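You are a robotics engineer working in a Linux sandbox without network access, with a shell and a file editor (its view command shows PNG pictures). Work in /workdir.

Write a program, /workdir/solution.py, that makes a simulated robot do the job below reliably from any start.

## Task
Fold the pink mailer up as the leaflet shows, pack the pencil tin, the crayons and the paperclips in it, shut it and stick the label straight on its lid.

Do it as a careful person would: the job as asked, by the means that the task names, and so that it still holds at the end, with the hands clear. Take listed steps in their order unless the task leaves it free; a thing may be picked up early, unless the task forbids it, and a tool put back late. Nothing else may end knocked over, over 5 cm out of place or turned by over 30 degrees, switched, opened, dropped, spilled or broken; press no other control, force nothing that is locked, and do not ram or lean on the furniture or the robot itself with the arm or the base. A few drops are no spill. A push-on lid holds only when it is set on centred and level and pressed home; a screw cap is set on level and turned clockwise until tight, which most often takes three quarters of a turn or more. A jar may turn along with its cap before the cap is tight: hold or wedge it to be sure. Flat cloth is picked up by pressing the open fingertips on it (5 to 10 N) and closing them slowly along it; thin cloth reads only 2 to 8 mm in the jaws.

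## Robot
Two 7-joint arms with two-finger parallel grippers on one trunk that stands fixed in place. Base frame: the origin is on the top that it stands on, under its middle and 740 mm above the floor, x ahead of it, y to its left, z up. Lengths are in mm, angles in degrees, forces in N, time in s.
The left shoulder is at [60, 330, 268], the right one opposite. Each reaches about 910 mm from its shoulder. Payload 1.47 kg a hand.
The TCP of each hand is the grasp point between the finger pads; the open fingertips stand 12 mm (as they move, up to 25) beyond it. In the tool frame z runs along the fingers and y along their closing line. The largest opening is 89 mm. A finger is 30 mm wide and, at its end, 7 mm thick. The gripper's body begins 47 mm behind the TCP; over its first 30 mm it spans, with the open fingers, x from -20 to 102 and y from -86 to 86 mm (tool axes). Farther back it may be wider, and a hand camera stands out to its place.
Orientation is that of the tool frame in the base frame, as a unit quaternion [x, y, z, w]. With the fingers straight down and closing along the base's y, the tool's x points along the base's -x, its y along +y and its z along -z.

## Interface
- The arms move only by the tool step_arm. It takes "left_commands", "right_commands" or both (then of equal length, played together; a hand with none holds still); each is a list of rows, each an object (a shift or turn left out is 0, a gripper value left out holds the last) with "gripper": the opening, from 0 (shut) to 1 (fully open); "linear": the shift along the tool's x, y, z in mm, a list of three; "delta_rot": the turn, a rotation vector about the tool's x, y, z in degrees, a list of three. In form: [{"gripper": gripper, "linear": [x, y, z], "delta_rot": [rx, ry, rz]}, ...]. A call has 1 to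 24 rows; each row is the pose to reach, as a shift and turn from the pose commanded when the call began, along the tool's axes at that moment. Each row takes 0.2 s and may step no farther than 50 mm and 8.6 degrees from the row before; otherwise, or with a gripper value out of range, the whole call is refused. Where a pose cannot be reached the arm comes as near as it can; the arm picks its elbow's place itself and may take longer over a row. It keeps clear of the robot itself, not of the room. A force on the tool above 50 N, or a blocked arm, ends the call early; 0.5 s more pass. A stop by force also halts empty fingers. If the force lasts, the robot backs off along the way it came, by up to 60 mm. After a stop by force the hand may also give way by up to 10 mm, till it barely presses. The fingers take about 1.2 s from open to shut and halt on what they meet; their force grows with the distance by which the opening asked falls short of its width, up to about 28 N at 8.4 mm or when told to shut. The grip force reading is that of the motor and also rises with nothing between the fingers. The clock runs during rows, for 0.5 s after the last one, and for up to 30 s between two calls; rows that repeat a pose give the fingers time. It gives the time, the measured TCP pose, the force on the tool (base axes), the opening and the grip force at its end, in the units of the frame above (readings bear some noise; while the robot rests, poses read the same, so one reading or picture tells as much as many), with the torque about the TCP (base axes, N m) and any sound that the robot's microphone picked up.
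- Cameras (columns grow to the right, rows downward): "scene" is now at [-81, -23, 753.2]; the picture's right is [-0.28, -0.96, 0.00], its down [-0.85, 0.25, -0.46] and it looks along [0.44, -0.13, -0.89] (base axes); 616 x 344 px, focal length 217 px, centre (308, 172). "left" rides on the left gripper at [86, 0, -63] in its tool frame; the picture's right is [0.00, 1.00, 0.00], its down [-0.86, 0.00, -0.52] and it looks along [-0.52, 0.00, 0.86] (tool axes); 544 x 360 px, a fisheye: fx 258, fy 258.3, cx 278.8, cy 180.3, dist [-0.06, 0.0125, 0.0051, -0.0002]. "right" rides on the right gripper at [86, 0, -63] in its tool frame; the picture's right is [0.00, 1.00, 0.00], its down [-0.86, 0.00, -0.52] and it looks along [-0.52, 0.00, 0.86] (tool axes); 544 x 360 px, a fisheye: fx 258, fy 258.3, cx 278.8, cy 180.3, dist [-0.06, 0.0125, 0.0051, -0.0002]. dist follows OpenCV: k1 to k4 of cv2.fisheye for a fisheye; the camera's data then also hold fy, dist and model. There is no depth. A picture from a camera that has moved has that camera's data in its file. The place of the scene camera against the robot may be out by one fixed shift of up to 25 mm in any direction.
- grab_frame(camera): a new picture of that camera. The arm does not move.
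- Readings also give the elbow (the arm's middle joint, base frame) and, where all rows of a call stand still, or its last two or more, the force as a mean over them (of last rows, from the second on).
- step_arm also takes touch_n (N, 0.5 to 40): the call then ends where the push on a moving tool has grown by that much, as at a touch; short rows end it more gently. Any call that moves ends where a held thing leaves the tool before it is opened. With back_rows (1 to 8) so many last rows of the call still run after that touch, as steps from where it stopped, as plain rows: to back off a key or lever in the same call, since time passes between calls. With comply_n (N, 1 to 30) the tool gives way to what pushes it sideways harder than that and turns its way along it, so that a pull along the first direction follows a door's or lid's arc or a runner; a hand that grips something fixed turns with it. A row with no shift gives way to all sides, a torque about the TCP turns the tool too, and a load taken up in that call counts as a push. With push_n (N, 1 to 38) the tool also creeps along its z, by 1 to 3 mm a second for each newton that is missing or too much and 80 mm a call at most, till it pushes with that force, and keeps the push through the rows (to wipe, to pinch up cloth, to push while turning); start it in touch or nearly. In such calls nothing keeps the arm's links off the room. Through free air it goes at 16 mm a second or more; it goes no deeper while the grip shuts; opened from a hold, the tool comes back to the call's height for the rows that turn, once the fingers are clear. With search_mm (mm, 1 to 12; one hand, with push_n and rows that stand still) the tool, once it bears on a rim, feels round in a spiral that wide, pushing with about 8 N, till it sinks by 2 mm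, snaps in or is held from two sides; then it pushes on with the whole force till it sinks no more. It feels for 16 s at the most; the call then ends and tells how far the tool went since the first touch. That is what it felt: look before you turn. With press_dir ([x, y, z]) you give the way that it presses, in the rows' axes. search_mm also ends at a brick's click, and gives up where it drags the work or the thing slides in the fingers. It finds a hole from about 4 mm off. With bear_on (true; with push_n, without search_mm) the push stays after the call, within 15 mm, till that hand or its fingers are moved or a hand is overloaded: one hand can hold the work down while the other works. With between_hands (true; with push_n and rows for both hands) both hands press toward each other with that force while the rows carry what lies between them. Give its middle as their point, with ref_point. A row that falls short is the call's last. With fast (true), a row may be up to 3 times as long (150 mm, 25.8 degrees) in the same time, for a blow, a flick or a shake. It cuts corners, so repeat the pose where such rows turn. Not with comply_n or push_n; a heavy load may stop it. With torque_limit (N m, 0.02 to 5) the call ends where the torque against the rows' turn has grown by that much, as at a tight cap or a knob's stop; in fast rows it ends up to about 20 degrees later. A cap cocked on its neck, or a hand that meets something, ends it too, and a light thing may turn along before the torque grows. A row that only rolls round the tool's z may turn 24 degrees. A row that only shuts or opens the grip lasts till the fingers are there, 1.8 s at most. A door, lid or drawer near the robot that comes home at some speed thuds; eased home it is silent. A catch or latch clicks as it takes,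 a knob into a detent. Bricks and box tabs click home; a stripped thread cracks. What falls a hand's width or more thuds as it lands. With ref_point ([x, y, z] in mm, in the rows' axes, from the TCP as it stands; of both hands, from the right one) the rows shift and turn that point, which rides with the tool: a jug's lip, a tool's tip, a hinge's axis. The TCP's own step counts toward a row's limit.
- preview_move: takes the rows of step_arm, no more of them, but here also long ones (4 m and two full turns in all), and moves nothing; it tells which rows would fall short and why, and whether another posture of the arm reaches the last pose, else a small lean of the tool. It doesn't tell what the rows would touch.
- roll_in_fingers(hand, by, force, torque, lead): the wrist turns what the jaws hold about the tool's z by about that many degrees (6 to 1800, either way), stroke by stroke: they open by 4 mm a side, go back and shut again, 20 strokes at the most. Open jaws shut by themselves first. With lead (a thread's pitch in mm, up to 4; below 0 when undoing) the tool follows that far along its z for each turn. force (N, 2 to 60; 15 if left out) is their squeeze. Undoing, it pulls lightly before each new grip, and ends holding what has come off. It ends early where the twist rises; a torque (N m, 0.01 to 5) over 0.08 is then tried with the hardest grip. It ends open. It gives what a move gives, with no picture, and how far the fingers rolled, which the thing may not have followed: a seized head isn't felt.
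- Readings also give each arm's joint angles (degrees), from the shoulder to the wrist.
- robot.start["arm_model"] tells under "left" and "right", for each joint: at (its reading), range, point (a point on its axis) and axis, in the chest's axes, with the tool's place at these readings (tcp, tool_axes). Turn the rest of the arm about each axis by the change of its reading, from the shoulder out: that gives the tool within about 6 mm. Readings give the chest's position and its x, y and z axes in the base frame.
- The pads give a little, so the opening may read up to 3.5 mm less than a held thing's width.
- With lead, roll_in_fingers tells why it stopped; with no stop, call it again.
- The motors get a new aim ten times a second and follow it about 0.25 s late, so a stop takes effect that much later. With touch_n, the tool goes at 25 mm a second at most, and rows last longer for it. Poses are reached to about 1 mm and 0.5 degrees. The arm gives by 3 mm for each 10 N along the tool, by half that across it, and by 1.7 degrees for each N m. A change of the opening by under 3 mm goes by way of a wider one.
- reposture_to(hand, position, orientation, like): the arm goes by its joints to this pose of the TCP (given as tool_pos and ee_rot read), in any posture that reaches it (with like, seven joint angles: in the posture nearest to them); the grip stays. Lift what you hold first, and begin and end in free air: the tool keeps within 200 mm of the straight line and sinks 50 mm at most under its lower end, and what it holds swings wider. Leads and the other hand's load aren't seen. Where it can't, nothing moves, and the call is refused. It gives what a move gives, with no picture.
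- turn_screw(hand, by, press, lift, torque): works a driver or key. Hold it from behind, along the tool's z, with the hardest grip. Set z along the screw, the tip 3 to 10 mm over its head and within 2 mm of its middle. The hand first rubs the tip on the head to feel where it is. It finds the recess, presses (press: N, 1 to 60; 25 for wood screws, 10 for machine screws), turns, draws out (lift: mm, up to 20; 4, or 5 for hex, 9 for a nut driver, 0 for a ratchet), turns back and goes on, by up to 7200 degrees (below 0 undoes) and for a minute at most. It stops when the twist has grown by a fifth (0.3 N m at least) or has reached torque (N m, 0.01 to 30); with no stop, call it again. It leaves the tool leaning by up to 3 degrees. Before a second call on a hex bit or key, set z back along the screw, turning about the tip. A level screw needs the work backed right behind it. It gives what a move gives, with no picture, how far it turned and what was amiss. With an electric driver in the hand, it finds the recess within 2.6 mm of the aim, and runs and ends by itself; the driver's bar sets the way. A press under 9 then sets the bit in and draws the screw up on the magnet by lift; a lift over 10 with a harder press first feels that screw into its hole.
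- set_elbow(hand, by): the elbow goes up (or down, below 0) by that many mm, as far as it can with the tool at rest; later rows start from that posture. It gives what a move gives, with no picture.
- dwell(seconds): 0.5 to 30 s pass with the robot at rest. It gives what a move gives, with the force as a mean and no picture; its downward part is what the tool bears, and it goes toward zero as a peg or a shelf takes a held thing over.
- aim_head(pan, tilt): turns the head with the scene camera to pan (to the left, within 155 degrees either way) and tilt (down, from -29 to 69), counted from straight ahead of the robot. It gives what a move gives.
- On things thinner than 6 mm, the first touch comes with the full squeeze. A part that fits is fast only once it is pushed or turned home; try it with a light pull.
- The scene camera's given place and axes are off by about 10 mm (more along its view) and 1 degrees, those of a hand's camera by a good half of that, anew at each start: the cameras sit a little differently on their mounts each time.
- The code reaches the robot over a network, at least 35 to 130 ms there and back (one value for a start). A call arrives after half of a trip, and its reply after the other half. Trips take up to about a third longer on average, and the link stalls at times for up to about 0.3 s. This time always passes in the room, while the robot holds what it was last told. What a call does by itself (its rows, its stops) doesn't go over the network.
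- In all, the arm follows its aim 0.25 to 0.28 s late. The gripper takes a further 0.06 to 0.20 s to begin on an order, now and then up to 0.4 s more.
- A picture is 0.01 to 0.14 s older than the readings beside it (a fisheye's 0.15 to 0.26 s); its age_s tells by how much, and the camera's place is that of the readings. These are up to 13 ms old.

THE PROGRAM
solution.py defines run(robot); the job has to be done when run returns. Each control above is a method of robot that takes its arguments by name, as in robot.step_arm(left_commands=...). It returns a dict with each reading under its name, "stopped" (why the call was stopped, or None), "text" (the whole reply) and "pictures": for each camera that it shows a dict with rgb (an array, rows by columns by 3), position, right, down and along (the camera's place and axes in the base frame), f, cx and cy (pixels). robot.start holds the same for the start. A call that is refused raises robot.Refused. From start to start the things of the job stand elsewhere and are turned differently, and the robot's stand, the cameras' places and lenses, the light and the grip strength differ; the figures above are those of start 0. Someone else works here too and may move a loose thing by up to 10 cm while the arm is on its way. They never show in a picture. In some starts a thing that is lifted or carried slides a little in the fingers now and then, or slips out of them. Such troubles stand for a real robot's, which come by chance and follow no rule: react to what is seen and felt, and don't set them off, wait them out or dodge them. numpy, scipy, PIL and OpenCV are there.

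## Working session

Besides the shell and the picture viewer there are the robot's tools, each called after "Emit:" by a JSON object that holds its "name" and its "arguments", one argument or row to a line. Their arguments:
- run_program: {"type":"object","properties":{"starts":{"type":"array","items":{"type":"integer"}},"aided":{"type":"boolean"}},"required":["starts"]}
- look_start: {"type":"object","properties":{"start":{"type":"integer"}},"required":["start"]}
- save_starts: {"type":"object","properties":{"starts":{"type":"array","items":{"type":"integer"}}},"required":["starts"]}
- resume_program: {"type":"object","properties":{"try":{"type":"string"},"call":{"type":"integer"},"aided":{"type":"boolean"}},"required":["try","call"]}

Start 0 reads:
time: 0.0
left_tool_pos: [388.1, -53.0, 323.2]
left_ee_rot: [0.0, 1.0, 0.0, 0.0]
left_contact_force: [-0.2, -0.4, 0.0]
left_wrist_torque: [0.0, 0.0, 0.04]
left_width: 88.6
left_grip_force: 0.0
left_joint angles: [41.9, 5.0, 7.9, 95.5, -0.7, 79.6, -130.1]
left_elbow: [111.1, 273.1, 554.3]
right_tool_pos: [68.3, -730.5, 278.8]
right_ee_rot: [0.0, 1.0, 0.0, 0.0]
right_contact_force: [0.1, 0.3, 0.8]
right_wrist_torque: [0.02, 0.01, -0.01]
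right_width: 89.1
right_grip_force: 0.0
right_joint angles: [-89.5, -14.9, 0.6, 124.0, 0.2, 70.9, 91.1]
right_elbow: [60.2, -306.8, 566.9]
chest position: [0.2, 0.0, 268.0]
chest axes: [[1.0, 0.0, 0.0], [0.0, 1.0, 0.0], [0.0, 0.0, 1.0]]
head pan, tilt: [-16.2, 62.4]
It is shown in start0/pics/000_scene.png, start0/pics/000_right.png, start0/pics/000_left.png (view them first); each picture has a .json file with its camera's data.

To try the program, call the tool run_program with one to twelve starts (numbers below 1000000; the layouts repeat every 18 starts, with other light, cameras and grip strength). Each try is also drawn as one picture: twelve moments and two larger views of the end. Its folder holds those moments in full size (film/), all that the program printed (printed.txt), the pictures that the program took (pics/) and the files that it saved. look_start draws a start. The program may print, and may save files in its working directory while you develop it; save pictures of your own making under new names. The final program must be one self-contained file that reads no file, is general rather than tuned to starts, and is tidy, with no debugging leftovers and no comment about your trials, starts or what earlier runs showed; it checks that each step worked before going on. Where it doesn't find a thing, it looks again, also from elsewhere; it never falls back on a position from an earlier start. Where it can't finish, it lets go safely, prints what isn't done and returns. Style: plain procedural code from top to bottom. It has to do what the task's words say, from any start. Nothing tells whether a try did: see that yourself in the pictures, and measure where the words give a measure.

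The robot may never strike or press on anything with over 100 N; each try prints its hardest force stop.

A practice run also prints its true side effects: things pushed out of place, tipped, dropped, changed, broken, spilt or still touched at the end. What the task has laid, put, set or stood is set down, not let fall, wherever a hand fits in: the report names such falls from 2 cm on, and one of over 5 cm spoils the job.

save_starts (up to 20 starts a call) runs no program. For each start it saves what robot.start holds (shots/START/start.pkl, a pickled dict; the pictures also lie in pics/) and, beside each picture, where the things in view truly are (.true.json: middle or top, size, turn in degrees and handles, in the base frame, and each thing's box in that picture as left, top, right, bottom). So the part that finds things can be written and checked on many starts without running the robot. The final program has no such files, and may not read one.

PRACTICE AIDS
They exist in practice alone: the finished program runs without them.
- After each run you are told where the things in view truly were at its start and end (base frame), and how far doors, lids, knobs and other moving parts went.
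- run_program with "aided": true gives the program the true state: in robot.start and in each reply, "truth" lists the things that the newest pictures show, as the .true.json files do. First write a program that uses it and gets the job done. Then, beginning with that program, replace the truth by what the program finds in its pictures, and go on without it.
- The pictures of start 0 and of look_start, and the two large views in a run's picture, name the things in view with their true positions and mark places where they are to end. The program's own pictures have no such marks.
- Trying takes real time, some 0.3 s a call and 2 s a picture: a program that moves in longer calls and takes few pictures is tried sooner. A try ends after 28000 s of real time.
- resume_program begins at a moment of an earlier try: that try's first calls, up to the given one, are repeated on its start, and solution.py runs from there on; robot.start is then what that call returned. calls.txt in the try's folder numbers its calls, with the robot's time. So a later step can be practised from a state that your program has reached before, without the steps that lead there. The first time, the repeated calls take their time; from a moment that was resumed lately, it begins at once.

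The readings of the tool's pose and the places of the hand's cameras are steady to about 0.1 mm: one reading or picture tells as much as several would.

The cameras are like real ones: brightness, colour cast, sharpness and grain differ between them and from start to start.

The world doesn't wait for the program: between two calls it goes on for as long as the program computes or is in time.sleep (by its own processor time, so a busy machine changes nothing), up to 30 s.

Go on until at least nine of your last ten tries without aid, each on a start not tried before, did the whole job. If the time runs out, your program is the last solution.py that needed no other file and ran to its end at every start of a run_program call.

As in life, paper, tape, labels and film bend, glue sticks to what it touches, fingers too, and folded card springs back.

```bash
cd /workdir; ls -laR . | head -50; cat start0/pics/*.json; nproc; free -g; python3 -V
```

```text
.:
total 16
drwxr-xr-x  4 agent agent 4096 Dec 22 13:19 .
drwxr-xr-x 22 root  root  4096 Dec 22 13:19 ..
drwxr-xr-x  2 agent agent 4096 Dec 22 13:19 pics
drwxr-xr-x  3 agent agent 4096 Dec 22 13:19 start0

./pics:
total 8
drwxr-xr-x 2 agent agent 4096 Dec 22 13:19 .
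drwxr-xr-x 4 agent agent 4096 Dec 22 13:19 ..

./start0:
total 12
drwxr-xr-x 3 agent agent 4096 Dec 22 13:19 .
drwxr-xr-x 4 agent agent 4096 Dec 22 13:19 ..
drwxr-xr-x 2 agent agent 4096 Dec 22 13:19 pics

./start0/pics:
total 800
drwxr-xr-x 2 agent agent   4096 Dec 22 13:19 .
drwxr-xr-x 3 agent agent   4096 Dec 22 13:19 ..
-rw-r--r-- 1 agent agent    268 Jan  1  1970 000_left.json
-rw-r--r-- 1 agent agent 251690 Jan  1  1970 000_left.png
-rw-r--r-- 1 agent agent    270 Jan  1  1970 000_right.json
-rw-r--r-- 1 agent agent 240807 Jan  1  1970 000_right.png
-rw-r--r-- 1 agent agent    196 Jan  1  1970 000_scene.json
-rw-r--r-- 1 agent agent 299396 Jan  1  1970 000_scene.png
{"position": [302.1, -51.3, 387.0], "right": [0.0003, 1.0, -0.0009], "down": [0.8558, 0.0003, 0.5172], "along": [0.5172, -0.0009, -0.8558], "f": 258.0, "cx": 278.8, "cy": 180.3, "fy": 258.3, "dist": [-0.06, 0.0125, 0.0051, -0.0002], "model": "fisheye", "age_s": 0.238}{"position": [-18.0, -730.0, 342.6], "right": [0.0005, 1.0, -0.0006], "down": [0.8556, -0.0001, 0.5175], "along": [0.5175, -0.0007, -0.8556], "f": 258.0, "cx": 278.8, "cy": 180.3, "fy": 258.3, "dist": [-0.06, 0.0125, 0.0051, -0.0002], "model": "fisheye", "age_s": 0.228}{"position": [-81.0, -23.0, 753.2], "right": [-0.2785, -0.9604, 0.0], "down": [-0.8515, 0.2469, -0.4626], "along": [0.4443, -0.1288, -0.8866], "f": 217.1, "cx": 308.0, "cy": 172.0, "age_s": 0.053}2
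               total        used        free      shared  buff/cache   available
Mem:               3           0           3           0           0           3
Swap:              0           0           0
Python 3.13.15
```

View /workdir/start0/pics/000_scene.png

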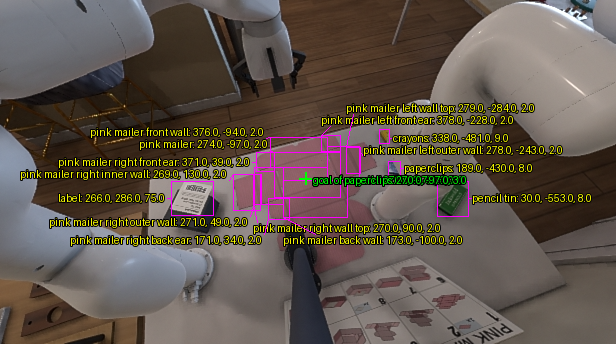

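View /workdir/start0/pics/000_right.png

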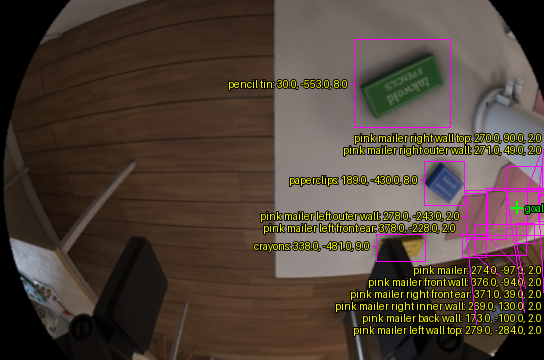

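View /workdir/start0/pics/000_left.png

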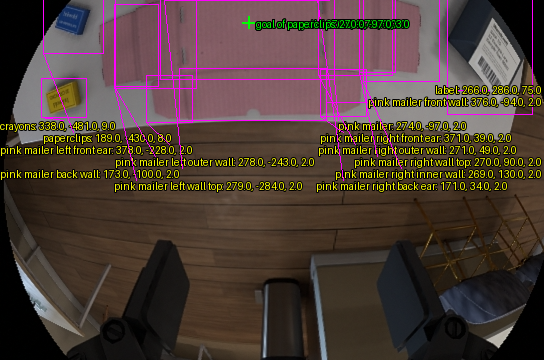

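Emit:
{"name": "save_starts", "arguments": {
  "starts": [0,1,2,3,4,5,6,7,8,9,10,11,12,13,14,15,16,17]
}}

```text
shots/0: start.pkl, pics/000_scene.true.json, pics/000_right.true.json, pics/000_left.true.json
shots/1: start.pkl, pics/000_scene.true.json, pics/000_right.true.json, pics/000_left.true.json
shots/2: start.pkl, pics/000_scene.true.json, pics/000_right.true.json, pics/000_left.true.json
shots/3: start.pkl, pics/000_scene.true.json, pics/000_right.true.json, pics/000_left.true.json
shots/4: start.pkl, pics/000_scene.true.json, pics/000_right.true.json, pics/000_left.true.json
shots/5: start.pkl, pics/000_scene.true.json, pics/000_right.true.json, pics/000_left.true.json
shots/6: start.pkl, pics/000_scene.true.json, pics/000_right.true.json, pics/000_left.true.json
shots/7: start.pkl, pics/000_scene.true.json, pics/000_right.true.json, pics/000_left.true.json
shots/8: start.pkl, pics/000_scene.true.json, pics/000_right.true.json, pics/000_left.true.json
shots/9: start.pkl, pics/000_scene.true.json, pics/000_right.true.json, pics/000_left.true.json
shots/10: start.pkl, pics/000_scene.true.json, pics/000_right.true.json, pics/000_left.true.json
shots/11: start.pkl, pics/000_scene.true.json, pics/000_right.true.json, pics/000_left.true.json
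shots/12: start.pkl, pics/000_scene.true.json, pics/000_right.true.json, pics/000_left.true.json
shots/13: start.pkl, pics/000_scene.true.json, pics/000_right.true.json, pics/000_left.true.json
shots/14: start.pkl, pics/000_scene.true.json, pics/000_right.true.json, pics/000_left.true.json
shots/15: start.pkl, pics/000_scene.true.json, pics/000_right.true.json, pics/000_left.true.json
shots/16: start.pkl, pics/000_scene.true.json, pics/000_right.true.json, pics/000_left.true.json
shots/17: start.pkl, pics/000_scene.true.json, pics/000_right.true.json, pics/000_left.true.json
```

```bash
cd /workdir; ls shots/0 shots/0/pics; python3 -c "
import json
d=json.load(open('shots/0/pics/000_scene.true.json'))
print(type(d))
for t in (d if isinstance(d,list) else d.items()): print(t)
"
python3 -c "
import pickle
s=pickle.load(open('shots/0/start.pkl','rb'))
for k,v in s.items():
    if k=='pictures':
        for c,p in v.items(): print(c,{a:(b if a!='rgb' else b.shape) for a,b in p.items()})
    else: print(k,':',v)
"; pip list 2>/dev/null
```

```text
shots/0:
pics
start.pkl

shots/0/pics:
000_left.json
000_left.png
000_left.true.json
000_right.json
000_right.png
000_right.true.json
000_scene.json
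000_scene.png
000_scene.true.json
<class 'dict'>
('time_s', 0.0)
('things', [{'name': 'pink mailer', 'centre': [274.0, -97.0, 2.0], 'size': [216.0, 128.0, 3.0], 'yaw': 91.0, 'tilt': 0, 'foot_top_z': [0.0, 3.0], 'box': [274, 152, 340, 197]}, {'name': 'pencil tin', 'centre': [30.0, -553.0, 8.0], 'size': [125.0, 50.0, 16.0], 'yaw': -59.0, 'tilt': 0, 'foot_top_z': [0.0, 16.0], 'box': [437, 181, 468, 216]}, {'name': 'pink mailer inside', 'top': [270.0, -97.0, 3.0], 'size': [172.0, 101.0], 'yaw': 91.0}, {'name': 'crayons', 'centre': [338.0, -481.0, 9.0], 'size': [95.0, 48.0, 17.0], 'yaw': -88.0, 'tilt': 0, 'foot_top_z': [0.0, 17.0], 'box': [379, 129, 389, 143]}, {'name': 'paperclips', 'centre': [189.0, -430.0, 8.0], 'size': [75.0, 48.0, 16.0], 'yaw': 61.0, 'tilt': 0, 'foot_top_z': [0.0, 16.0], 'box': [388, 161, 400, 176]}, {'name': 'label', 'centre': [266.0, 286.0, 75.0], 'size': [100.0, 100.0, 0.0], 'yaw': 62.0, 'tilt': 0, 'foot_top_z': [74.0, 76.0], 'box': [171, 181, 213, 215]}, {'name': 'pink mailer front wall', 'centre': [376.0, -94.0, 2.0], 'moves': 'turns', 'axis': [0.03, -1.0, 0.0], 'pivot': [338.0, -95.0, 2.0], 'now': 0.0, 'shut_open': [90.0, 0.0], 'box': [270, 137, 327, 167]}, {'name': 'pink mailer right front ear', 'centre': [371.0, 39.0, 2.0], 'handles': [[367.0, 62.0, 2.0]], 'moves': 'turns', 'axis': [1.0, 0.03, 0.0], 'pivot': [374.0, 10.0, 2.0], 'now': -0.0, 'shut_open': [90.0, 0.0], 'box': [256, 152, 274, 171]}, {'name': 'pink mailer right outer wall', 'centre': [271.0, 49.0, 2.0], 'moves': 'turns', 'axis': [1.0, 0.03, 0.0], 'pivot': [272.0, 11.0, 2.0], 'now': -0.0, 'shut_open': [90.0, 0.0], 'box': [254, 167, 283, 204]}, {'name': 'pink mailer left front ear', 'centre': [378.0, -228.0, 2.0], 'handles': [[375.0, -251.0, 2.0]], 'moves': 'turns', 'axis': [-1.0, -0.03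, 0.0], 'pivot': [379.0, -199.0, 2.0], 'now': -0.0, 'shut_open': [90.0, 0.0], 'box': [321, 135, 340, 151]}, {'name': 'pink mailer right wall top', 'centre': [270.0, 90.0, 2.0], 'moves': 'turns', 'axis': [1.0, 0.03, 0.0], 'pivot': [270.0, 86.0, 2.0], 'now': 0.0, 'shut_open': [90.0, 0.0], 'box': [253, 174, 261, 204]}, {'name': 'pink mailer right inner wall', 'centre': [269.0, 130.0, 2.0], 'handles': [[268.0, 159.0, 2.0]], 'moves': 'turns', 'axis': [1.0, 0.03, 0.0], 'pivot': [270.0, 93.0, 2.0], 'now': 0.0, 'shut_open': [90.0, 0.0], 'box': [233, 174, 260, 210]}, {'name': 'pink mailer left outer wall', 'centre': [278.0, -243.0, 2.0], 'moves': 'turns', 'axis': [-1.0, -0.03, 0.0], 'pivot': [277.0, -205.0, 2.0], 'now': -0.0, 'shut_open': [90.0, 0.0], 'box': [327, 146, 359, 180]}, {'name': 'pink mailer back wall', 'centre': [173.0, -100.0, 2.0], 'moves': 'turns', 'axis': [-0.03, 1.0, 0.0], 'pivot': [210.0, -99.0, 2.0], 'now': -0.0, 'shut_open': [90.0, 0.0], 'box': [283, 180, 347, 217]}, {'name': 'pink mailer right back ear', 'centre': [171.0, 34.0, 2.0], 'handles': [[174.0, 57.0, 2.0]], 'moves': 'turns', 'axis': [1.0, 0.03, 0.0], 'pivot': [170.0, 5.0, 2.0], 'now': 0.0, 'shut_open': [90.0, 0.0], 'box': [268, 198, 289, 219]}, {'name': 'pink mailer left wall top', 'centre': [279.0, -284.0, 2.0], 'moves': 'turns', 'axis': [-1.0, -0.03, 0.0], 'pivot': [279.0, -280.0, 2.0], 'now': 0.0, 'shut_open': [90.0, 0.0], 'box': [346, 147, 360, 173]}])
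stopped : None
text : time: 0.0
left_tool_pos: [388.1, -53.0, 323.2]
left_ee_rot: [0.0, 1.0, 0.0, 0.0]
left_contact_force: [-0.2, -0.4, 0.0]
left_wrist_torque: [0.0, 0.0, 0.04]
left_width: 88.6
left_grip_force: 0.0
left_joint angles: [41.9, 5.0, 7.9, 95.5, -0.7, 79.6, -130.1]
left_elbow: [111.1, 273.1, 554.3]
right_tool_pos: [68.3, -730.5, 278.8]
right_ee_rot: [0.0, 1.0, 0.0, 0.0]
right_contact_force: [0.1, 0.3, 0.8]
right_wrist_torque: [0.02, 0.01, -0.01]
right_width: 89.1
right_grip_force: 0.0
right_joint angles: [-89.5, -14.9, 0.6, 124.0, 0.2, 70.9, 91.1]
right_elbow: [60.2, -306.8, 566.9]
chest position: [0.2, 0.0, 268.0]
chest axes: [[1.0, 0.0, 0.0], [0.0, 1.0, 0.0], [0.0, 0.0, 1.0]]
head pan, tilt: [-16.2, 62.4]
time : 0.0
left_tool_pos : [388.1, -53.0, 323.2]
left_ee_rot : [0.0, 1.0, 0.0, 0.0]
left_contact_force : [-0.2, -0.4, 0.0]
left_wrist_torque : [0.0, 0.0, 0.04]
left_width : 88.6
left_grip_force : 0.0
left_joint angles : [41.9, 5.0, 7.9, 95.5, -0.7, 79.6, -130.1]
left_elbow : [111.1, 273.1, 554.3]
right_tool_pos : [68.3, -730.5, 278.8]
right_ee_rot : [0.0, 1.0, 0.0, 0.0]
right_contact_force : [0.1, 0.3, 0.8]
right_wrist_torque : [0.02, 0.01, -0.01]
right_width : 89.1
right_grip_force : 0.0
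right_joint angles : [-89.5, -14.9, 0.6, 124.0, 0.2, 70.9, 91.1]
right_elbow : [60.2, -306.8, 566.9]
chest position : [0.2, 0.0, 268.0]
chest axes : [[1.0, 0.0, 0.0], [0.0, 1.0, 0.0], [0.0, 0.0, 1.0]]
head pan, tilt : [-16.2, 62.4]
scene {'position': array([-81. , -23. , 753.2]), 'right': array([-0.2785, -0.9604,  0.    ]), 'down': array([-0.8515,  0.2469, -0.4626]), 'along': array([ 0.4443, -0.1288, -0.8866]), 'f': 217.1, 'cx': 308.0, 'cy': 172.0, 'age_s': 0.053, 'rgb': (344, 616, 3)}
right {'position': array([ -18. , -730. ,  342.6]), 'right': array([ 5.e-04,  1.e+00, -6.e-04]), 'down': array([ 8.556e-01, -1.000e-04,  5.175e-01]), 'along': array([ 5.175e-01, -7.000e-04, -8.556e-01]), 'f': 258.0, 'cx': 278.8, 'cy': 180.3, 'fy': 258.3, 'dist': array([-0.06  ,  0.0125,  0.0051, -0.0002]), 'model': 'fisheye', 'age_s': 0.228, 'rgb': (360, 544, 3)}
left {'position': array([302.1, -51.3, 387. ]), 'right': array([ 3.e-04,  1.e+00, -9.e-04]), 'down': array([8.558e-01, 3.000e-04, 5.172e-01]), 'along': array([ 0.5172, -0.0009, -0.8558]), 'f': 258.0, 'cx': 278.8, 'cy': 180.3, 'fy': 258.3, 'dist': array([-0.06  ,  0.0125,  0.0051, -0.0002]), 'model': 'fisheye', 'age_s': 0.238, 'rgb': (360, 544, 3)}
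arm_model : {'left': {'at': [41.91, 4.95, 7.93, 95.48, -0.69, 79.62, -130.06], 'range': [[-175.0, 175.0], [-116.0, 118.0], [-175.0, 175.0], [-3.0, 181.0], [-175.0, 175.0], [-95.0, 178.0], [-175.0, 175.0]], 'point': [[60.0, 330.0, 0.0], [60.0, 330.0, 0.0], [78.8, 313.1, 291.9], [112.5, 273.1, 287.5], [339.1, 5.2, 302.0], [339.1, 5.2, 302.0], [388.0, -53.0, 205.0]], 'axis': [[0.0, 0.0, -1.0], [0.668, 0.7442, 0.0], [-0.0642, 0.0576, -0.9963], [0.7639, 0.6452, -0.0119], [-0.6331, 0.7528, 0.1802], [0.7654, 0.6436, 0.0], [0.0, 0.0, 1.0]], 'slides': [False, False, False, False, False, False, False], 'tcp': [388.0, -53.0, 55.2], 'tool_axes': [[-1.0, 0.0, 0.0], [0.0, 1.0, 0.0], [0.0, 0.0, -1.0]]}, 'right': {'at': [-89.46, -14.88, 0.58, 124.01, 0.15, 70.87, 91.05], 'range': [[-175.0, 175.0], [-116.0, 118.0], [-175.0, 175.0], [-3.0, 181.0], [-175.0, 175.0], [-95.0, 178.0], [-175.0, 175.0]], 'point': [[60.0, -330.0, 0.0], [60.0, -330.0, 0.0], [59.3, -254.8, 283.2], [60.3, -305.5, 296.7], [66.9, -654.4, 257.6], [66.9, -654.4, 257.6], [68.3, -730.4, 160.6]], 'axis': [[0.0, 0.0, 1.0], [1.0, 0.0095, 0.0], [-0.0024, 0.2567, 0.9665], [0.9998, 0.0193, -0.0026], [0.0173, -0.9446, -0.3278], [0.9998, 0.0184, 0.0], [0.0, 0.0, -1.0]], 'slides': [False, False, False, False, False, False, False], 'tcp': [68.3, -730.4, 10.8], 'tool_axes': [[-1.0, 0.0, 0.0], [0.0, 1.0, 0.0], [0.0, 0.0, -1.0]]}}
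```

```bash
cd /workdir; python3 -c "
import json,glob
for s in range(18):
    T={}
    for f in glob.glob(f'shots/{s}/pics/*.true.json'):
        d=json.load(open(f))
        for t in d['things']: T[t['name']]=t
    print('---',s, [k for k in d if k not in ('things','time_s')])
    for n,t in T.items():
        if 'moves' not in t: print('  ',n,t.get('centre',t.get('top')),t['size'],t['yaw'],t.get('tilt'))
    print('   ',[n[12:] for n,t in T.items() if 'moves' in t and ('lid' in n or 'flap' in n or 'tuck' in n or 'wing' in n)])
"
python3 -c "
import cv2,numpy as np
ims=[cv2.imread(f'shots/{s}/pics/000_scene.png') for s in range(18)]
cv2.imwrite('pics/all0.png',np.vstack([np.hstack(ims[i*3:i*3+3]) for i in range(3)]))
cv2.imwrite('pics/all1.png',np.vstack([np.hstack(ims[i*3:i*3+3]) for i in range(3,6)]))
"
```

```text
--- 0 []
   pink mailer [274.0, -97.0, 2.0] [216.0, 128.0, 3.0] 91.0 0
   pencil tin [30.0, -553.0, 8.0] [125.0, 50.0, 16.0] -59.0 0
   pink mailer inside [270.0, -97.0, 3.0] [172.0, 101.0] 91.0 None
   crayons [338.0, -481.0, 9.0] [95.0, 48.0, 17.0] -88.0 0
   paperclips [189.0, -430.0, 8.0] [75.0, 48.0, 16.0] 61.0 0
   label [266.0, 286.0, 75.0] [100.0, 100.0, 0.0] 62.0 0
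    []
--- 1 []
   pink mailer [244.0, -110.0, 2.0] [216.0, 128.0, 3.0] 92.0 0
   pencil tin [252.0, -567.0, 8.0] [125.0, 50.0, 16.0] 101.0 0
   pink mailer inside [240.0, -110.0, 3.0] [172.0, 101.0] 92.0 None
   crayons [196.0, -428.0, 9.0] [95.0, 48.0, 17.0] -13.0 0
   paperclips [354.0, -405.0, 8.0] [75.0, 48.0, 16.0] -129.0 0
   label [89.0, 185.0, 75.0] [100.0, 100.0, 0.0] 112.0 0
    []
--- 2 []
   pink mailer [222.0, -81.0, 2.0] [216.0, 128.0, 3.0] 50.0 0
   pencil tin [71.0, -530.0, 8.0] [125.0, 50.0, 16.0] 173.0 0
   pink mailer inside [219.0, -78.0, 3.0] [172.0, 101.0] 50.0 None
   crayons [251.0, -451.0, 9.0] [95.0, 48.0, 17.0] -173.0 0
   paperclips [204.0, -609.0, 8.0] [75.0, 48.0, 16.0] 130.0 0
   label [300.0, 310.0, 75.0] [100.0, 100.0, 0.0] 116.0 0
    ['right lid wing']
--- 3 []
   pink mailer [314.0, 82.0, 2.0] [216.0, 128.0, 3.0] 85.0 0
   pencil tin [-3.0, -163.0, 8.0] [125.0, 50.0, 16.0] -160.0 0
   pink mailer inside [310.0, 83.0, 3.0] [172.0, 101.0] 85.0 None
   crayons [171.0, -269.0, 9.0] [95.0, 48.0, 17.0] -67.0 0
   paperclips [343.0, -298.0, 8.0] [75.0, 48.0, 16.0] -35.0 0
    []
--- 4 []
   pink mailer [289.0, 190.0, 2.0] [216.0, 128.0, 3.0] 61.0 0
   pencil tin [89.0, -86.0, 8.0] [125.0, 50.0, 16.0] 82.0 0
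   pink mailer inside [285.0, 192.0, 3.0] [172.0, 101.0] 61.0 None
   crayons [286.0, -124.0, 9.0] [95.0, 48.0, 17.0] 153.0 0
   paperclips [244.0, -292.0, 8.0] [75.0, 48.0, 16.0] -160.0 0
    []
--- 5 []
   pink mailer [254.0, -134.0, 2.0] [216.0, 128.0, 3.0] 70.0 0
   pencil tin [139.0, -574.0, 8.0] [125.0, 50.0, 16.0] 62.0 0
   pink mailer inside [251.0, -133.0, 3.0] [172.0, 101.0] 70.0 None
   crayons [322.0, -484.0, 9.0] [95.0, 48.0, 17.0] 84.0 0
   paperclips [324.0, -381.0, 8.0] [75.0, 48.0, 16.0] 1.0 0
   label [282.0, 275.0, 75.0] [100.0, 100.0, 0.0] 103.0 0
    ['right lid wing']
--- 6 []
   pink mailer [263.0, 188.0, 2.0] [216.0, 128.0, 3.0] 101.0 0
   pencil tin [33.0, -186.0, 8.0] [125.0, 50.0, 16.0] 92.0 0
   pink mailer inside [259.0, 188.0, 3.0] [172.0, 101.0] 101.0 None
   crayons [182.0, -149.0, 9.0] [95.0, 48.0, 17.0] 87.0 0
   paperclips [282.0, -192.0, 8.0] [75.0, 48.0, 16.0] 26.0 0
   label [106.0, 563.0, 75.0] [100.0, 100.0, 0.0] 121.0 0
    []
--- 7 []
   pink mailer [249.0, 146.0, 2.0] [216.0, 128.0, 3.0] 114.0 0
   pencil tin [62.0, -194.0, 8.0] [125.0, 50.0, 16.0] -100.0 0
   pink mailer inside [245.0, 144.0, 3.0] [172.0, 101.0] 114.0 None
   crayons [336.0, -204.0, 9.0] [95.0, 48.0, 17.0] -23.0 0
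   paperclips [225.0, -166.0, 8.0] [75.0, 48.0, 16.0] 109.0 0
   label [155.0, 480.0, 75.0] [100.0, 100.0, 0.0] 77.0 0
    []
--- 8 []
   pink mailer [240.0, -167.0, 2.0] [216.0, 128.0, 3.0] 98.0 0
   pencil tin [-11.0, -448.0, 8.0] [125.0, 50.0, 16.0] 106.0 0
   pink mailer inside [236.0, -167.0, 3.0] [172.0, 101.0] 98.0 None
   crayons [152.0, -464.0, 9.0] [95.0, 48.0, 17.0] 21.0 0
   paperclips [228.0, -592.0, 8.0] [75.0, 48.0, 16.0] -58.0 0
   label [-1.0, 157.0, 75.0] [100.0, 100.0, 0.0] 86.0 0
    []
--- 9 []
   pink mailer [282.0, 83.0, 2.0] [216.0, 128.0, 3.0] 78.0 0
   pencil tin [202.0, -346.0, 8.0] [125.0, 50.0, 16.0] 119.0 0
   pink mailer inside [278.0, 84.0, 3.0] [172.0, 101.0] 78.0 None
   crayons [340.0, -223.0, 9.0] [95.0, 48.0, 17.0] -81.0 0
   paperclips [69.0, -139.0, 8.0] [75.0, 48.0, 16.0] -79.0 0
   label [287.0, 498.0, 75.0] [100.0, 100.0, 0.0] 128.0 0
    []
--- 10 []
   pink mailer [242.0, 184.0, 2.0] [216.0, 128.0, 3.0] 70.0 0
   pencil tin [25.0, -145.0, 8.0] [125.0, 50.0, 16.0] 83.0 0
   pink mailer inside [238.0, 186.0, 3.0] [172.0, 101.0] 70.0 None
   crayons [354.0, -111.0, 9.0] [95.0, 48.0, 17.0] 179.0 0
   paperclips [309.0, -245.0, 8.0] [75.0, 48.0, 16.0] -60.0 0
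   label [207.0, 564.0, 75.0] [100.0, 100.0, 0.0] 82.0 0
   label feeder [175.0, 568.0, 38.0] [120.0, 118.0, 75.0] 82.0 0
    []
--- 11 []
   pink mailer [267.0, 105.0, 2.0] [216.0, 128.0, 3.0] 61.0 0
   pencil tin [42.0, -183.0, 8.0] [125.0, 50.0, 16.0] -131.0 0
   pink mailer inside [264.0, 107.0, 3.0] [172.0, 101.0] 61.0 None
   crayons [154.0, -229.0, 9.0] [95.0, 48.0, 17.0] 85.0 0
   paperclips [270.0, -219.0, 8.0] [75.0, 48.0, 16.0] 124.0 0
   label [138.0, 472.0, 75.0] [100.0, 100.0, 0.0] 54.0 0
    ['right lid wing']
--- 12 []
   pink mailer [243.0, 150.0, 2.0] [216.0, 128.0, 3.0] 61.0 0
   pencil tin [34.0, -206.0, 8.0] [125.0, 50.0, 16.0] 162.0 0
   pink mailer inside [239.0, 152.0, 3.0] [172.0, 101.0] 61.0 None
   crayons [194.0, -182.0, 9.0] [95.0, 48.0, 17.0] 3.0 0
   paperclips [346.0, -170.0, 8.0] [75.0, 48.0, 16.0] 34.0 0
   label [126.0, 480.0, 75.0] [100.0, 100.0, 0.0] 76.0 0
    []
--- 13 []
   pink mailer [278.0, 188.0, 2.0] [216.0, 128.0, 3.0] 75.0 0
   pencil tin [94.0, -230.0, 8.0] [125.0, 50.0, 16.0] 175.0 0
   pink mailer inside [274.0, 189.0, 3.0] [172.0, 101.0] 75.0 None
   crayons [279.0, -212.0, 9.0] [95.0, 48.0, 17.0] 172.0 0
   paperclips [333.0, -126.0, 8.0] [75.0, 48.0, 16.0] -100.0 0
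   label [48.0, 537.0, 75.0] [100.0, 100.0, 0.0] 59.0 0
    ['right lid wing']
--- 14 []
   pink mailer [277.0, -150.0, 2.0] [216.0, 128.0, 3.0] 108.0 0
   pencil tin [93.0, -507.0, 8.0] [125.0, 50.0, 16.0] 59.0 0
   pink mailer inside [273.0, -151.0, 3.0] [172.0, 101.0] 108.0 None
   crayons [209.0, -488.0, 9.0] [95.0, 48.0, 17.0] -61.0 0
   paperclips [311.0, -505.0, 8.0] [75.0, 48.0, 16.0] 16.0 0
   label [94.0, 139.0, 75.0] [100.0, 100.0, 0.0] 76.0 0
    []
--- 15 []
   pink mailer [113.0, -151.0, 2.0] [216.0, 128.0, 3.0] -93.0 0
   pencil tin [323.0, 153.0, 8.0] [125.0, 50.0, 16.0] 153.0 0
   pink mailer inside [117.0, -151.0, 3.0] [172.0, 101.0] -93.0 None
   crayons [169.0, 237.0, 9.0] [95.0, 48.0, 17.0] -62.0 0
   paperclips [69.0, 216.0, 8.0] [75.0, 48.0, 16.0] 121.0 0
   label [289.0, -464.0, 75.0] [100.0, 100.0, 0.0] -87.0 0
   leaflet [549.0, -125.0, 133.0] [420.0, 193.0, 265.0] -91.0 0
   label feeder [322.0, -463.0, 38.0] [120.0, 118.0, 75.0] -87.0 0
    ['left lid wing', 'right lid wing', 'tuck flap', 'lid']
--- 16 []
   pink mailer [246.0, -178.0, 2.0] [216.0, 128.0, 3.0] 75.0 0
   pencil tin [188.0, -563.0, 8.0] [125.0, 50.0, 16.0] 171.0 0
   pink mailer inside [242.0, -177.0, 3.0] [172.0, 101.0] 75.0 None
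   crayons [101.0, -664.0, 9.0] [95.0, 48.0, 17.0] 150.0 0
   paperclips [313.0, -427.0, 8.0] [75.0, 48.0, 16.0] -11.0 0
   label [23.0, 141.0, 75.0] [100.0, 100.0, 0.0] 54.0 0
    ['right lid wing']
--- 17 []
   pink mailer [282.0, 176.0, 2.0] [216.0, 128.0, 3.0] 97.0 0
   pencil tin [300.0, -136.0, 8.0] [125.0, 50.0, 16.0] -1.0 0
   pink mailer inside [278.0, 175.0, 3.0] [172.0, 101.0] 97.0 None
   crayons [2.0, -213.0, 9.0] [95.0, 48.0, 17.0] 77.0 0
   paperclips [222.0, -237.0, 8.0] [75.0, 48.0, 16.0] -174.0 0
   label [163.0, 598.0, 75.0] [100.0, 100.0, 0.0] 79.0 0
    []
```

View /workdir/pics/all0.png

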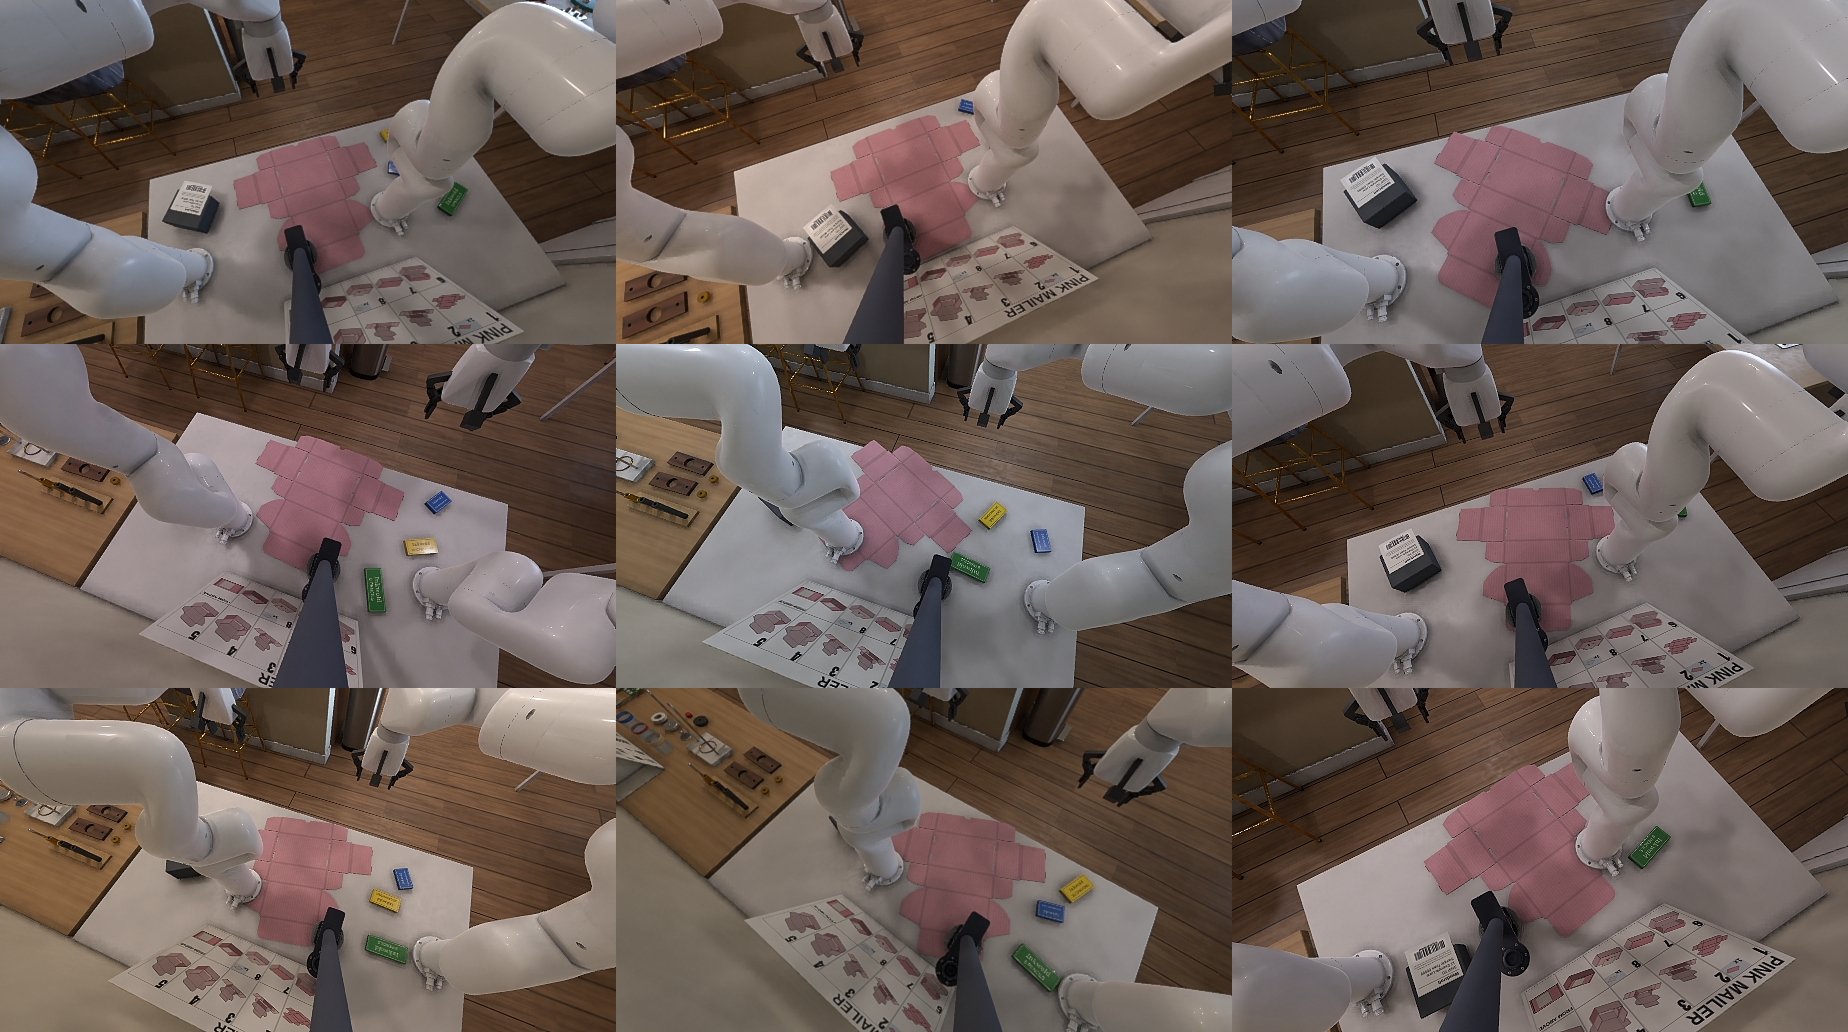

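View /workdir/pics/all1.png

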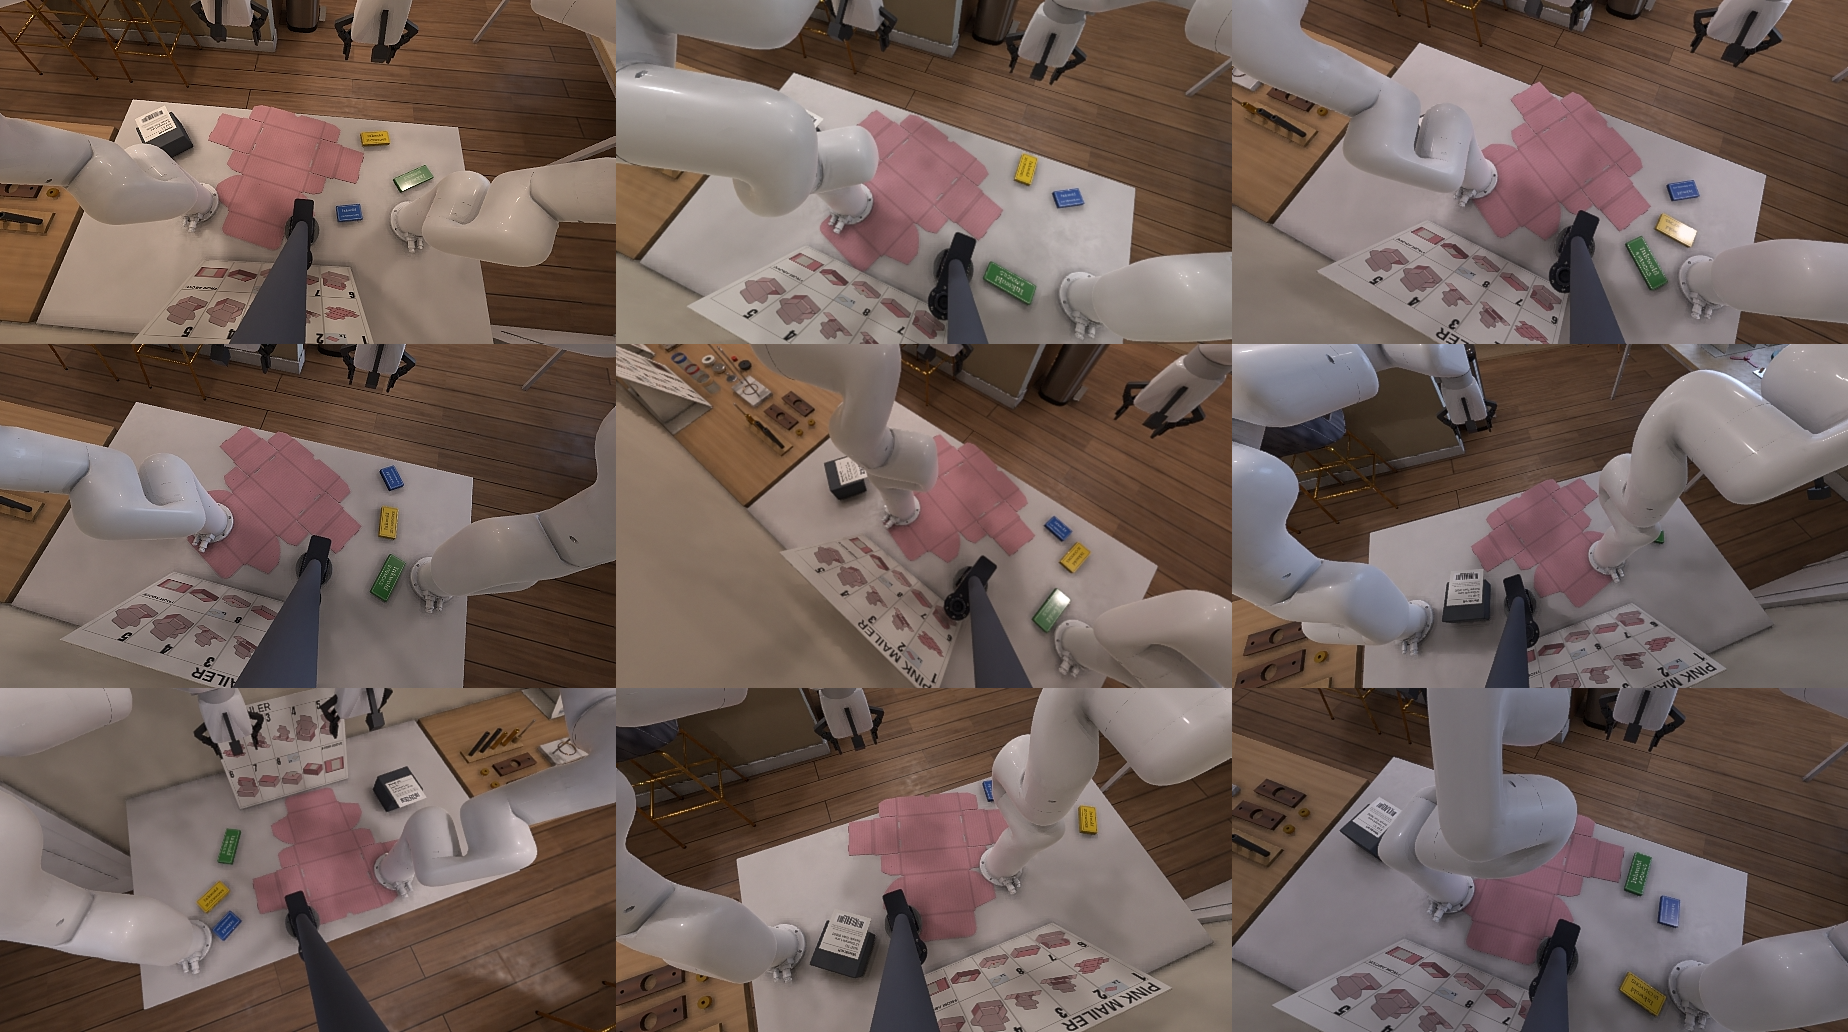

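Emit:
{"name": "save_starts", "arguments": {
  "starts": [18,19,20,21,22,28,33,36,51,100,1000,1001,1002,5003,70004,900005,900006,900007,900008,900009]
}}

```text
shots/18: start.pkl, pics/000_scene.true.json, pics/000_right.true.json, pics/000_left.true.json
shots/19: start.pkl, pics/000_scene.true.json, pics/000_right.true.json, pics/000_left.true.json
shots/20: start.pkl, pics/000_scene.true.json, pics/000_right.true.json, pics/000_left.true.json
shots/21: start.pkl, pics/000_scene.true.json, pics/000_right.true.json, pics/000_left.true.json
shots/22: start.pkl, pics/000_scene.true.json, pics/000_right.true.json, pics/000_left.true.json
shots/28: start.pkl, pics/000_scene.true.json, pics/000_right.true.json, pics/000_left.true.json
shots/33: start.pkl, pics/000_scene.true.json, pics/000_right.true.json, pics/000_left.true.json
shots/36: start.pkl, pics/000_scene.true.json, pics/000_right.true.json, pics/000_left.true.json
shots/51: start.pkl, pics/000_scene.true.json, pics/000_right.true.json, pics/000_left.true.json
shots/100: start.pkl, pics/000_scene.true.json, pics/000_right.true.json, pics/000_left.true.json
shots/1000: start.pkl, pics/000_scene.true.json, pics/000_right.true.json, pics/000_left.true.json
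shots/1001: start.pkl, pics/000_scene.true.json, pics/000_right.true.json, pics/000_left.true.json
shots/1002: start.pkl, pics/000_scene.true.json, pics/000_right.true.json, pics/000_left.true.json
shots/5003: start.pkl, pics/000_scene.true.json, pics/000_right.true.json, pics/000_left.true.json
shots/70004: start.pkl, pics/000_scene.true.json, pics/000_right.true.json, pics/000_left.true.json
shots/900005: start.pkl, pics/000_scene.true.json, pics/000_right.true.json, pics/000_left.true.json
shots/900006: start.pkl, pics/000_scene.true.json, pics/000_right.true.json, pics/000_left.true.json
shots/900007: start.pkl, pics/000_scene.true.json, pics/000_right.true.json, pics/000_left.true.json
shots/900008: start.pkl, pics/000_scene.true.json, pics/000_right.true.json, pics/000_left.true.json
shots/900009: start.pkl, pics/000_scene.true.json, pics/000_right.true.json, pics/000_left.true.json
```

Emit:
{"name": "look_start", "arguments": {
  "start": 15
}}

```text
time: 0.0
left_tool_pos: [462.4, 21.1, 259.3]
left_ee_rot: [-0.001, 1.0, 0.0, 0.001]
left_contact_force: [0.2, 0.6, 0.2]
left_wrist_torque: [0.0, -0.02, -0.02]
left_width: 88.9
left_grip_force: 0.1
left_joint angles: [25.1, 6.2, 13.0, 104.6, -1.5, 69.3, -141.3]
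left_elbow: [131.1, 282.9, 553.4]
right_tool_pos: [377.6, -267.3, 309.8]
right_ee_rot: [0.0, 1.0, 0.0, 0.001]
right_contact_force: [0.5, 0.7, -0.1]
right_wrist_torque: [-0.04, 0.02, 0.01]
right_width: 88.8
right_grip_force: 0.1
right_joint angles: [72.2, -46.3, -41.9, 129.8, -29.0, 88.3, -138.7]
right_elbow: [39.2, -514.8, 497.2]
chest position: [-0.1, 0.0, 268.1]
chest axes: [[1.0, 0.0004, 0.0], [-0.0004, 1.0, 0.0], [0.0, 0.0, 1.0]]
head pan, tilt: [-20.2, 68.3]
pictures: runs/003_start15/pics/000_scene.png, runs/003_start15/pics/000_right.png, runs/003_start15/pics/000_left.png
```

```bash
cd /workdir; python3 -c "
import json,glob,pickle
for s in sorted([0,1,2,3,4,10,15,18, 19, 20, 21, 22, 28, 33, 36, 51, 100, 1000, 1001, 1002, 5003, 70004, 900005, 900006, 900007, 900008, 900009],key=lambda s:(s%18,s)):
    T={}
    for f in glob.glob(f'shots/{s}/pics/*.true.json'):
        d=json.load(open(f))
        for t in d['things']: T[t['name']]=t
    st=pickle.load(open(f'shots/{s}/start.pkl','rb'))
    print(s%18,s,[(T[n]['centre'][:2],T[n]['yaw']) for n in ('pink mailer','pencil tin','label') if n in T], st['left_tool_pos'],st['right_tool_pos'],st['chest position'])
"
cat > solution.py <<'E'
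import numpy as np, cv2
def run(robot):
    print([m for m in dir(robot) if not m.startswith('_')])
    for t in robot.start['truth']: print(t)
    from scipy.spatial.transform import Rotation as R
    # look at the leaflet with the left hand camera
    r=robot.reposture_to(hand='right',position=[250,-500,330],orientation=[0,1,0,0])
    for p in ([420,-30,230],[420,-125,230],[420,-220,230],[420,-220,130],[420,-125,130],[420,-30,130]):
        q=(R.from_euler('y',-35,degrees=True)*R.from_quat([0,1,0,0])).as_quat()
        try:
            r=robot.reposture_to(hand='left',position=[p[0]+(50 if p[2]>200 else 0),p[1],p[2]-30],orientation=list(q))
            print(r['text'])
        except robot.Refused as e: print(e)
        r=robot.grab_frame(camera='left')
        print(r.keys(), r['text'])
E
```

```text
0 0 [([274.0, -97.0], 91.0), ([30.0, -553.0], -59.0), ([266.0, 286.0], 62.0)] [388.1, -53.0, 323.2] [68.3, -730.5, 278.8] [0.2, 0.0, 268.0]
0 18 [([274.0, -97.0], 91.0), ([30.0, -553.0], -59.0), ([266.0, 286.0], 62.0)] [457.8, -67.6, 254.2] [68.3, -730.3, 247.9] [0.1, 0.1, 268.0]
0 36 [([274.0, -97.0], 91.0), ([30.0, -553.0], -59.0), ([266.0, 286.0], 62.0)] [463.1, -3.7, 292.2] [68.4, -730.6, 332.3] [0.0, -0.1, 268.1]
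1 1 [([244.0, -110.0], 92.0), ([252.0, -567.0], 101.0), ([89.0, 185.0], 112.0)] [462.8, -10.2, 260.7] [68.1, -730.4, 294.8] [0.2, -0.0, 268.1]
1 19 [([244.0, -110.0], 92.0), ([252.0, -567.0], 101.0), ([89.0, 185.0], 112.0)] [461.1, -38.9, 215.5] [68.3, -730.3, 312.5] [0.2, -0.1, 267.9]
2 2 [([222.0, -81.0], 50.0), ([71.0, -530.0], 173.0), ([300.0, 310.0], 116.0)] [389.9, -35.1, 322.1] [68.3, -730.5, 345.2] [0.0, 0.1, 268.0]
2 20 [([222.0, -81.0], 50.0), ([71.0, -530.0], 173.0), ([300.0, 310.0], 116.0)] [390.5, -29.3, 316.0] [68.3, -730.3, 345.4] [-0.0, -0.1, 267.9]
2 70004 [([222.0, -81.0], 50.0), ([71.0, -530.0], 173.0), ([300.0, 310.0], 116.0)] [390.0, -36.4, 297.5] [68.4, -730.4, 288.7] [0.0, 0.1, 267.9]
3 3 [([314.0, 82.0], 85.0), ([-3.0, -163.0], -160.0)] [420.2, 194.1, 274.3] [359.2, -156.0, 331.3] [0.0, 0.1, 268.0]
3 21 [([314.0, 82.0], 85.0), ([-3.0, -163.0], -160.0)] [406.7, 221.2, 264.4] [429.2, -173.0, 272.0] [0.1, 0.1, 268.0]
4 4 [([289.0, 190.0], 61.0), ([89.0, -86.0], 82.0)] [482.1, 443.1, 299.1] [462.9, 3.1, 235.8] [-0.0, -0.1, 268.0]
4 22 [([289.0, 190.0], 61.0), ([89.0, -86.0], 82.0), ([146.0, 538.0], 68.0)] [411.9, 339.8, 305.4] [462.4, -22.0, 283.7] [-0.2, 0.0, 268.0]
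5 900005 [([254.0, -134.0], 70.0), ([139.0, -573.0], 62.0), ([282.0, 275.0], 103.0)] [462.9, -2.6, 333.7] [68.2, -730.5, 284.9] [0.0, 0.2, 267.9]
6 900006 [([263.0, 188.0], 101.0), ([33.0, -186.0], 92.0)] [445.5, 388.2, 248.9] [462.6, 9.3, 244.6] [0.0, 0.1, 267.9]
7 900007 [([249.0, 146.0], 114.0), ([62.0, -194.0], -100.0), ([155.0, 480.0], 77.0)] [431.2, 330.7, 302.2] [389.8, -35.8, 337.7] [-0.0, -0.0, 267.9]
8 900008 [([240.0, -167.0], 98.0), ([-11.0, -448.0], 106.0), ([-1.0, 157.0], 86.0)] [461.4, -35.3, 235.9] [68.2, -730.5, 316.2] [-0.0, -0.0, 268.1]
9 900009 [([282.0, 83.0], 78.0), ([202.0, -346.0], 119.0), ([287.0, 498.0], 128.0)] [435.5, 156.9, 257.8] [412.6, -209.4, 272.2] [0.3, 0.1, 268.0]
10 10 [([242.0, 184.0], 70.0), ([25.0, -145.0], 83.0), ([207.0, 564.0], 82.0)] [382.0, 383.9, 292.3] [462.5, -13.4, 263.4] [-0.1, -0.0, 267.9]
10 28 [([242.0, 185.0], 70.0), ([25.0, -145.0], 83.0), ([207.0, 564.0], 82.0)] [393.5, 385.9, 280.3] [511.5, -17.5, 248.4] [0.2, -0.2, 268.1]
10 100 [([242.0, 185.0], 70.0), ([25.0, -145.0], 83.0), ([207.0, 564.0], 82.0)] [340.1, 314.1, 345.0] [388.5, -50.1, 301.1] [-0.1, 0.1, 268.2]
10 1000 [([242.0, 184.0], 70.0), ([25.0, -145.0], 83.0), ([207.0, 564.0], 82.0)] [433.5, 390.6, 289.8] [462.6, 20.4, 270.5] [0.1, 0.1, 268.0]
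11 1001 [([267.0, 105.0], 61.0), ([42.0, -183.0], -131.0), ([138.0, 472.0], 54.0)] [411.0, 212.9, 323.0] [378.4, -100.2, 311.4] [-0.1, 0.1, 268.0]
12 1002 [([243.0, 150.0], 61.0), ([34.0, -206.0], 162.0), ([126.0, 480.0], 76.0)] [339.9, 314.0, 345.4] [561.6, -81.2, 276.7] [0.3, -0.1, 268.1]
15 15 [([113.0, -151.0], -93.0), ([323.0, 153.0], 153.0), ([289.0, -464.0], -87.0)] [462.4, 21.1, 259.3] [377.6, -267.3, 309.8] [-0.1, 0.0, 268.1]
15 33 [([113.0, -151.0], -93.0), ([323.0, 152.0], 153.0), ([288.0, -464.0], -87.0)] [390.0, 37.1, 327.5] [404.1, -324.2, 289.7] [-0.2, 0.0, 268.0]
15 51 [([113.0, -151.0], -93.0), ([323.0, 152.0], 153.0), ([288.0, -464.0], -87.0)] [388.7, 46.7, 308.0] [446.3, -363.6, 268.5] [0.1, 0.1, 267.9]
17 5003 [([282.0, 176.0], 97.0), ([300.0, -136.0], -1.0), ([163.0, 598.0], 79.0)] [415.3, 406.2, 243.8] [389.0, -47.5, 315.8] [0.1, -0.1, 268.0]
```

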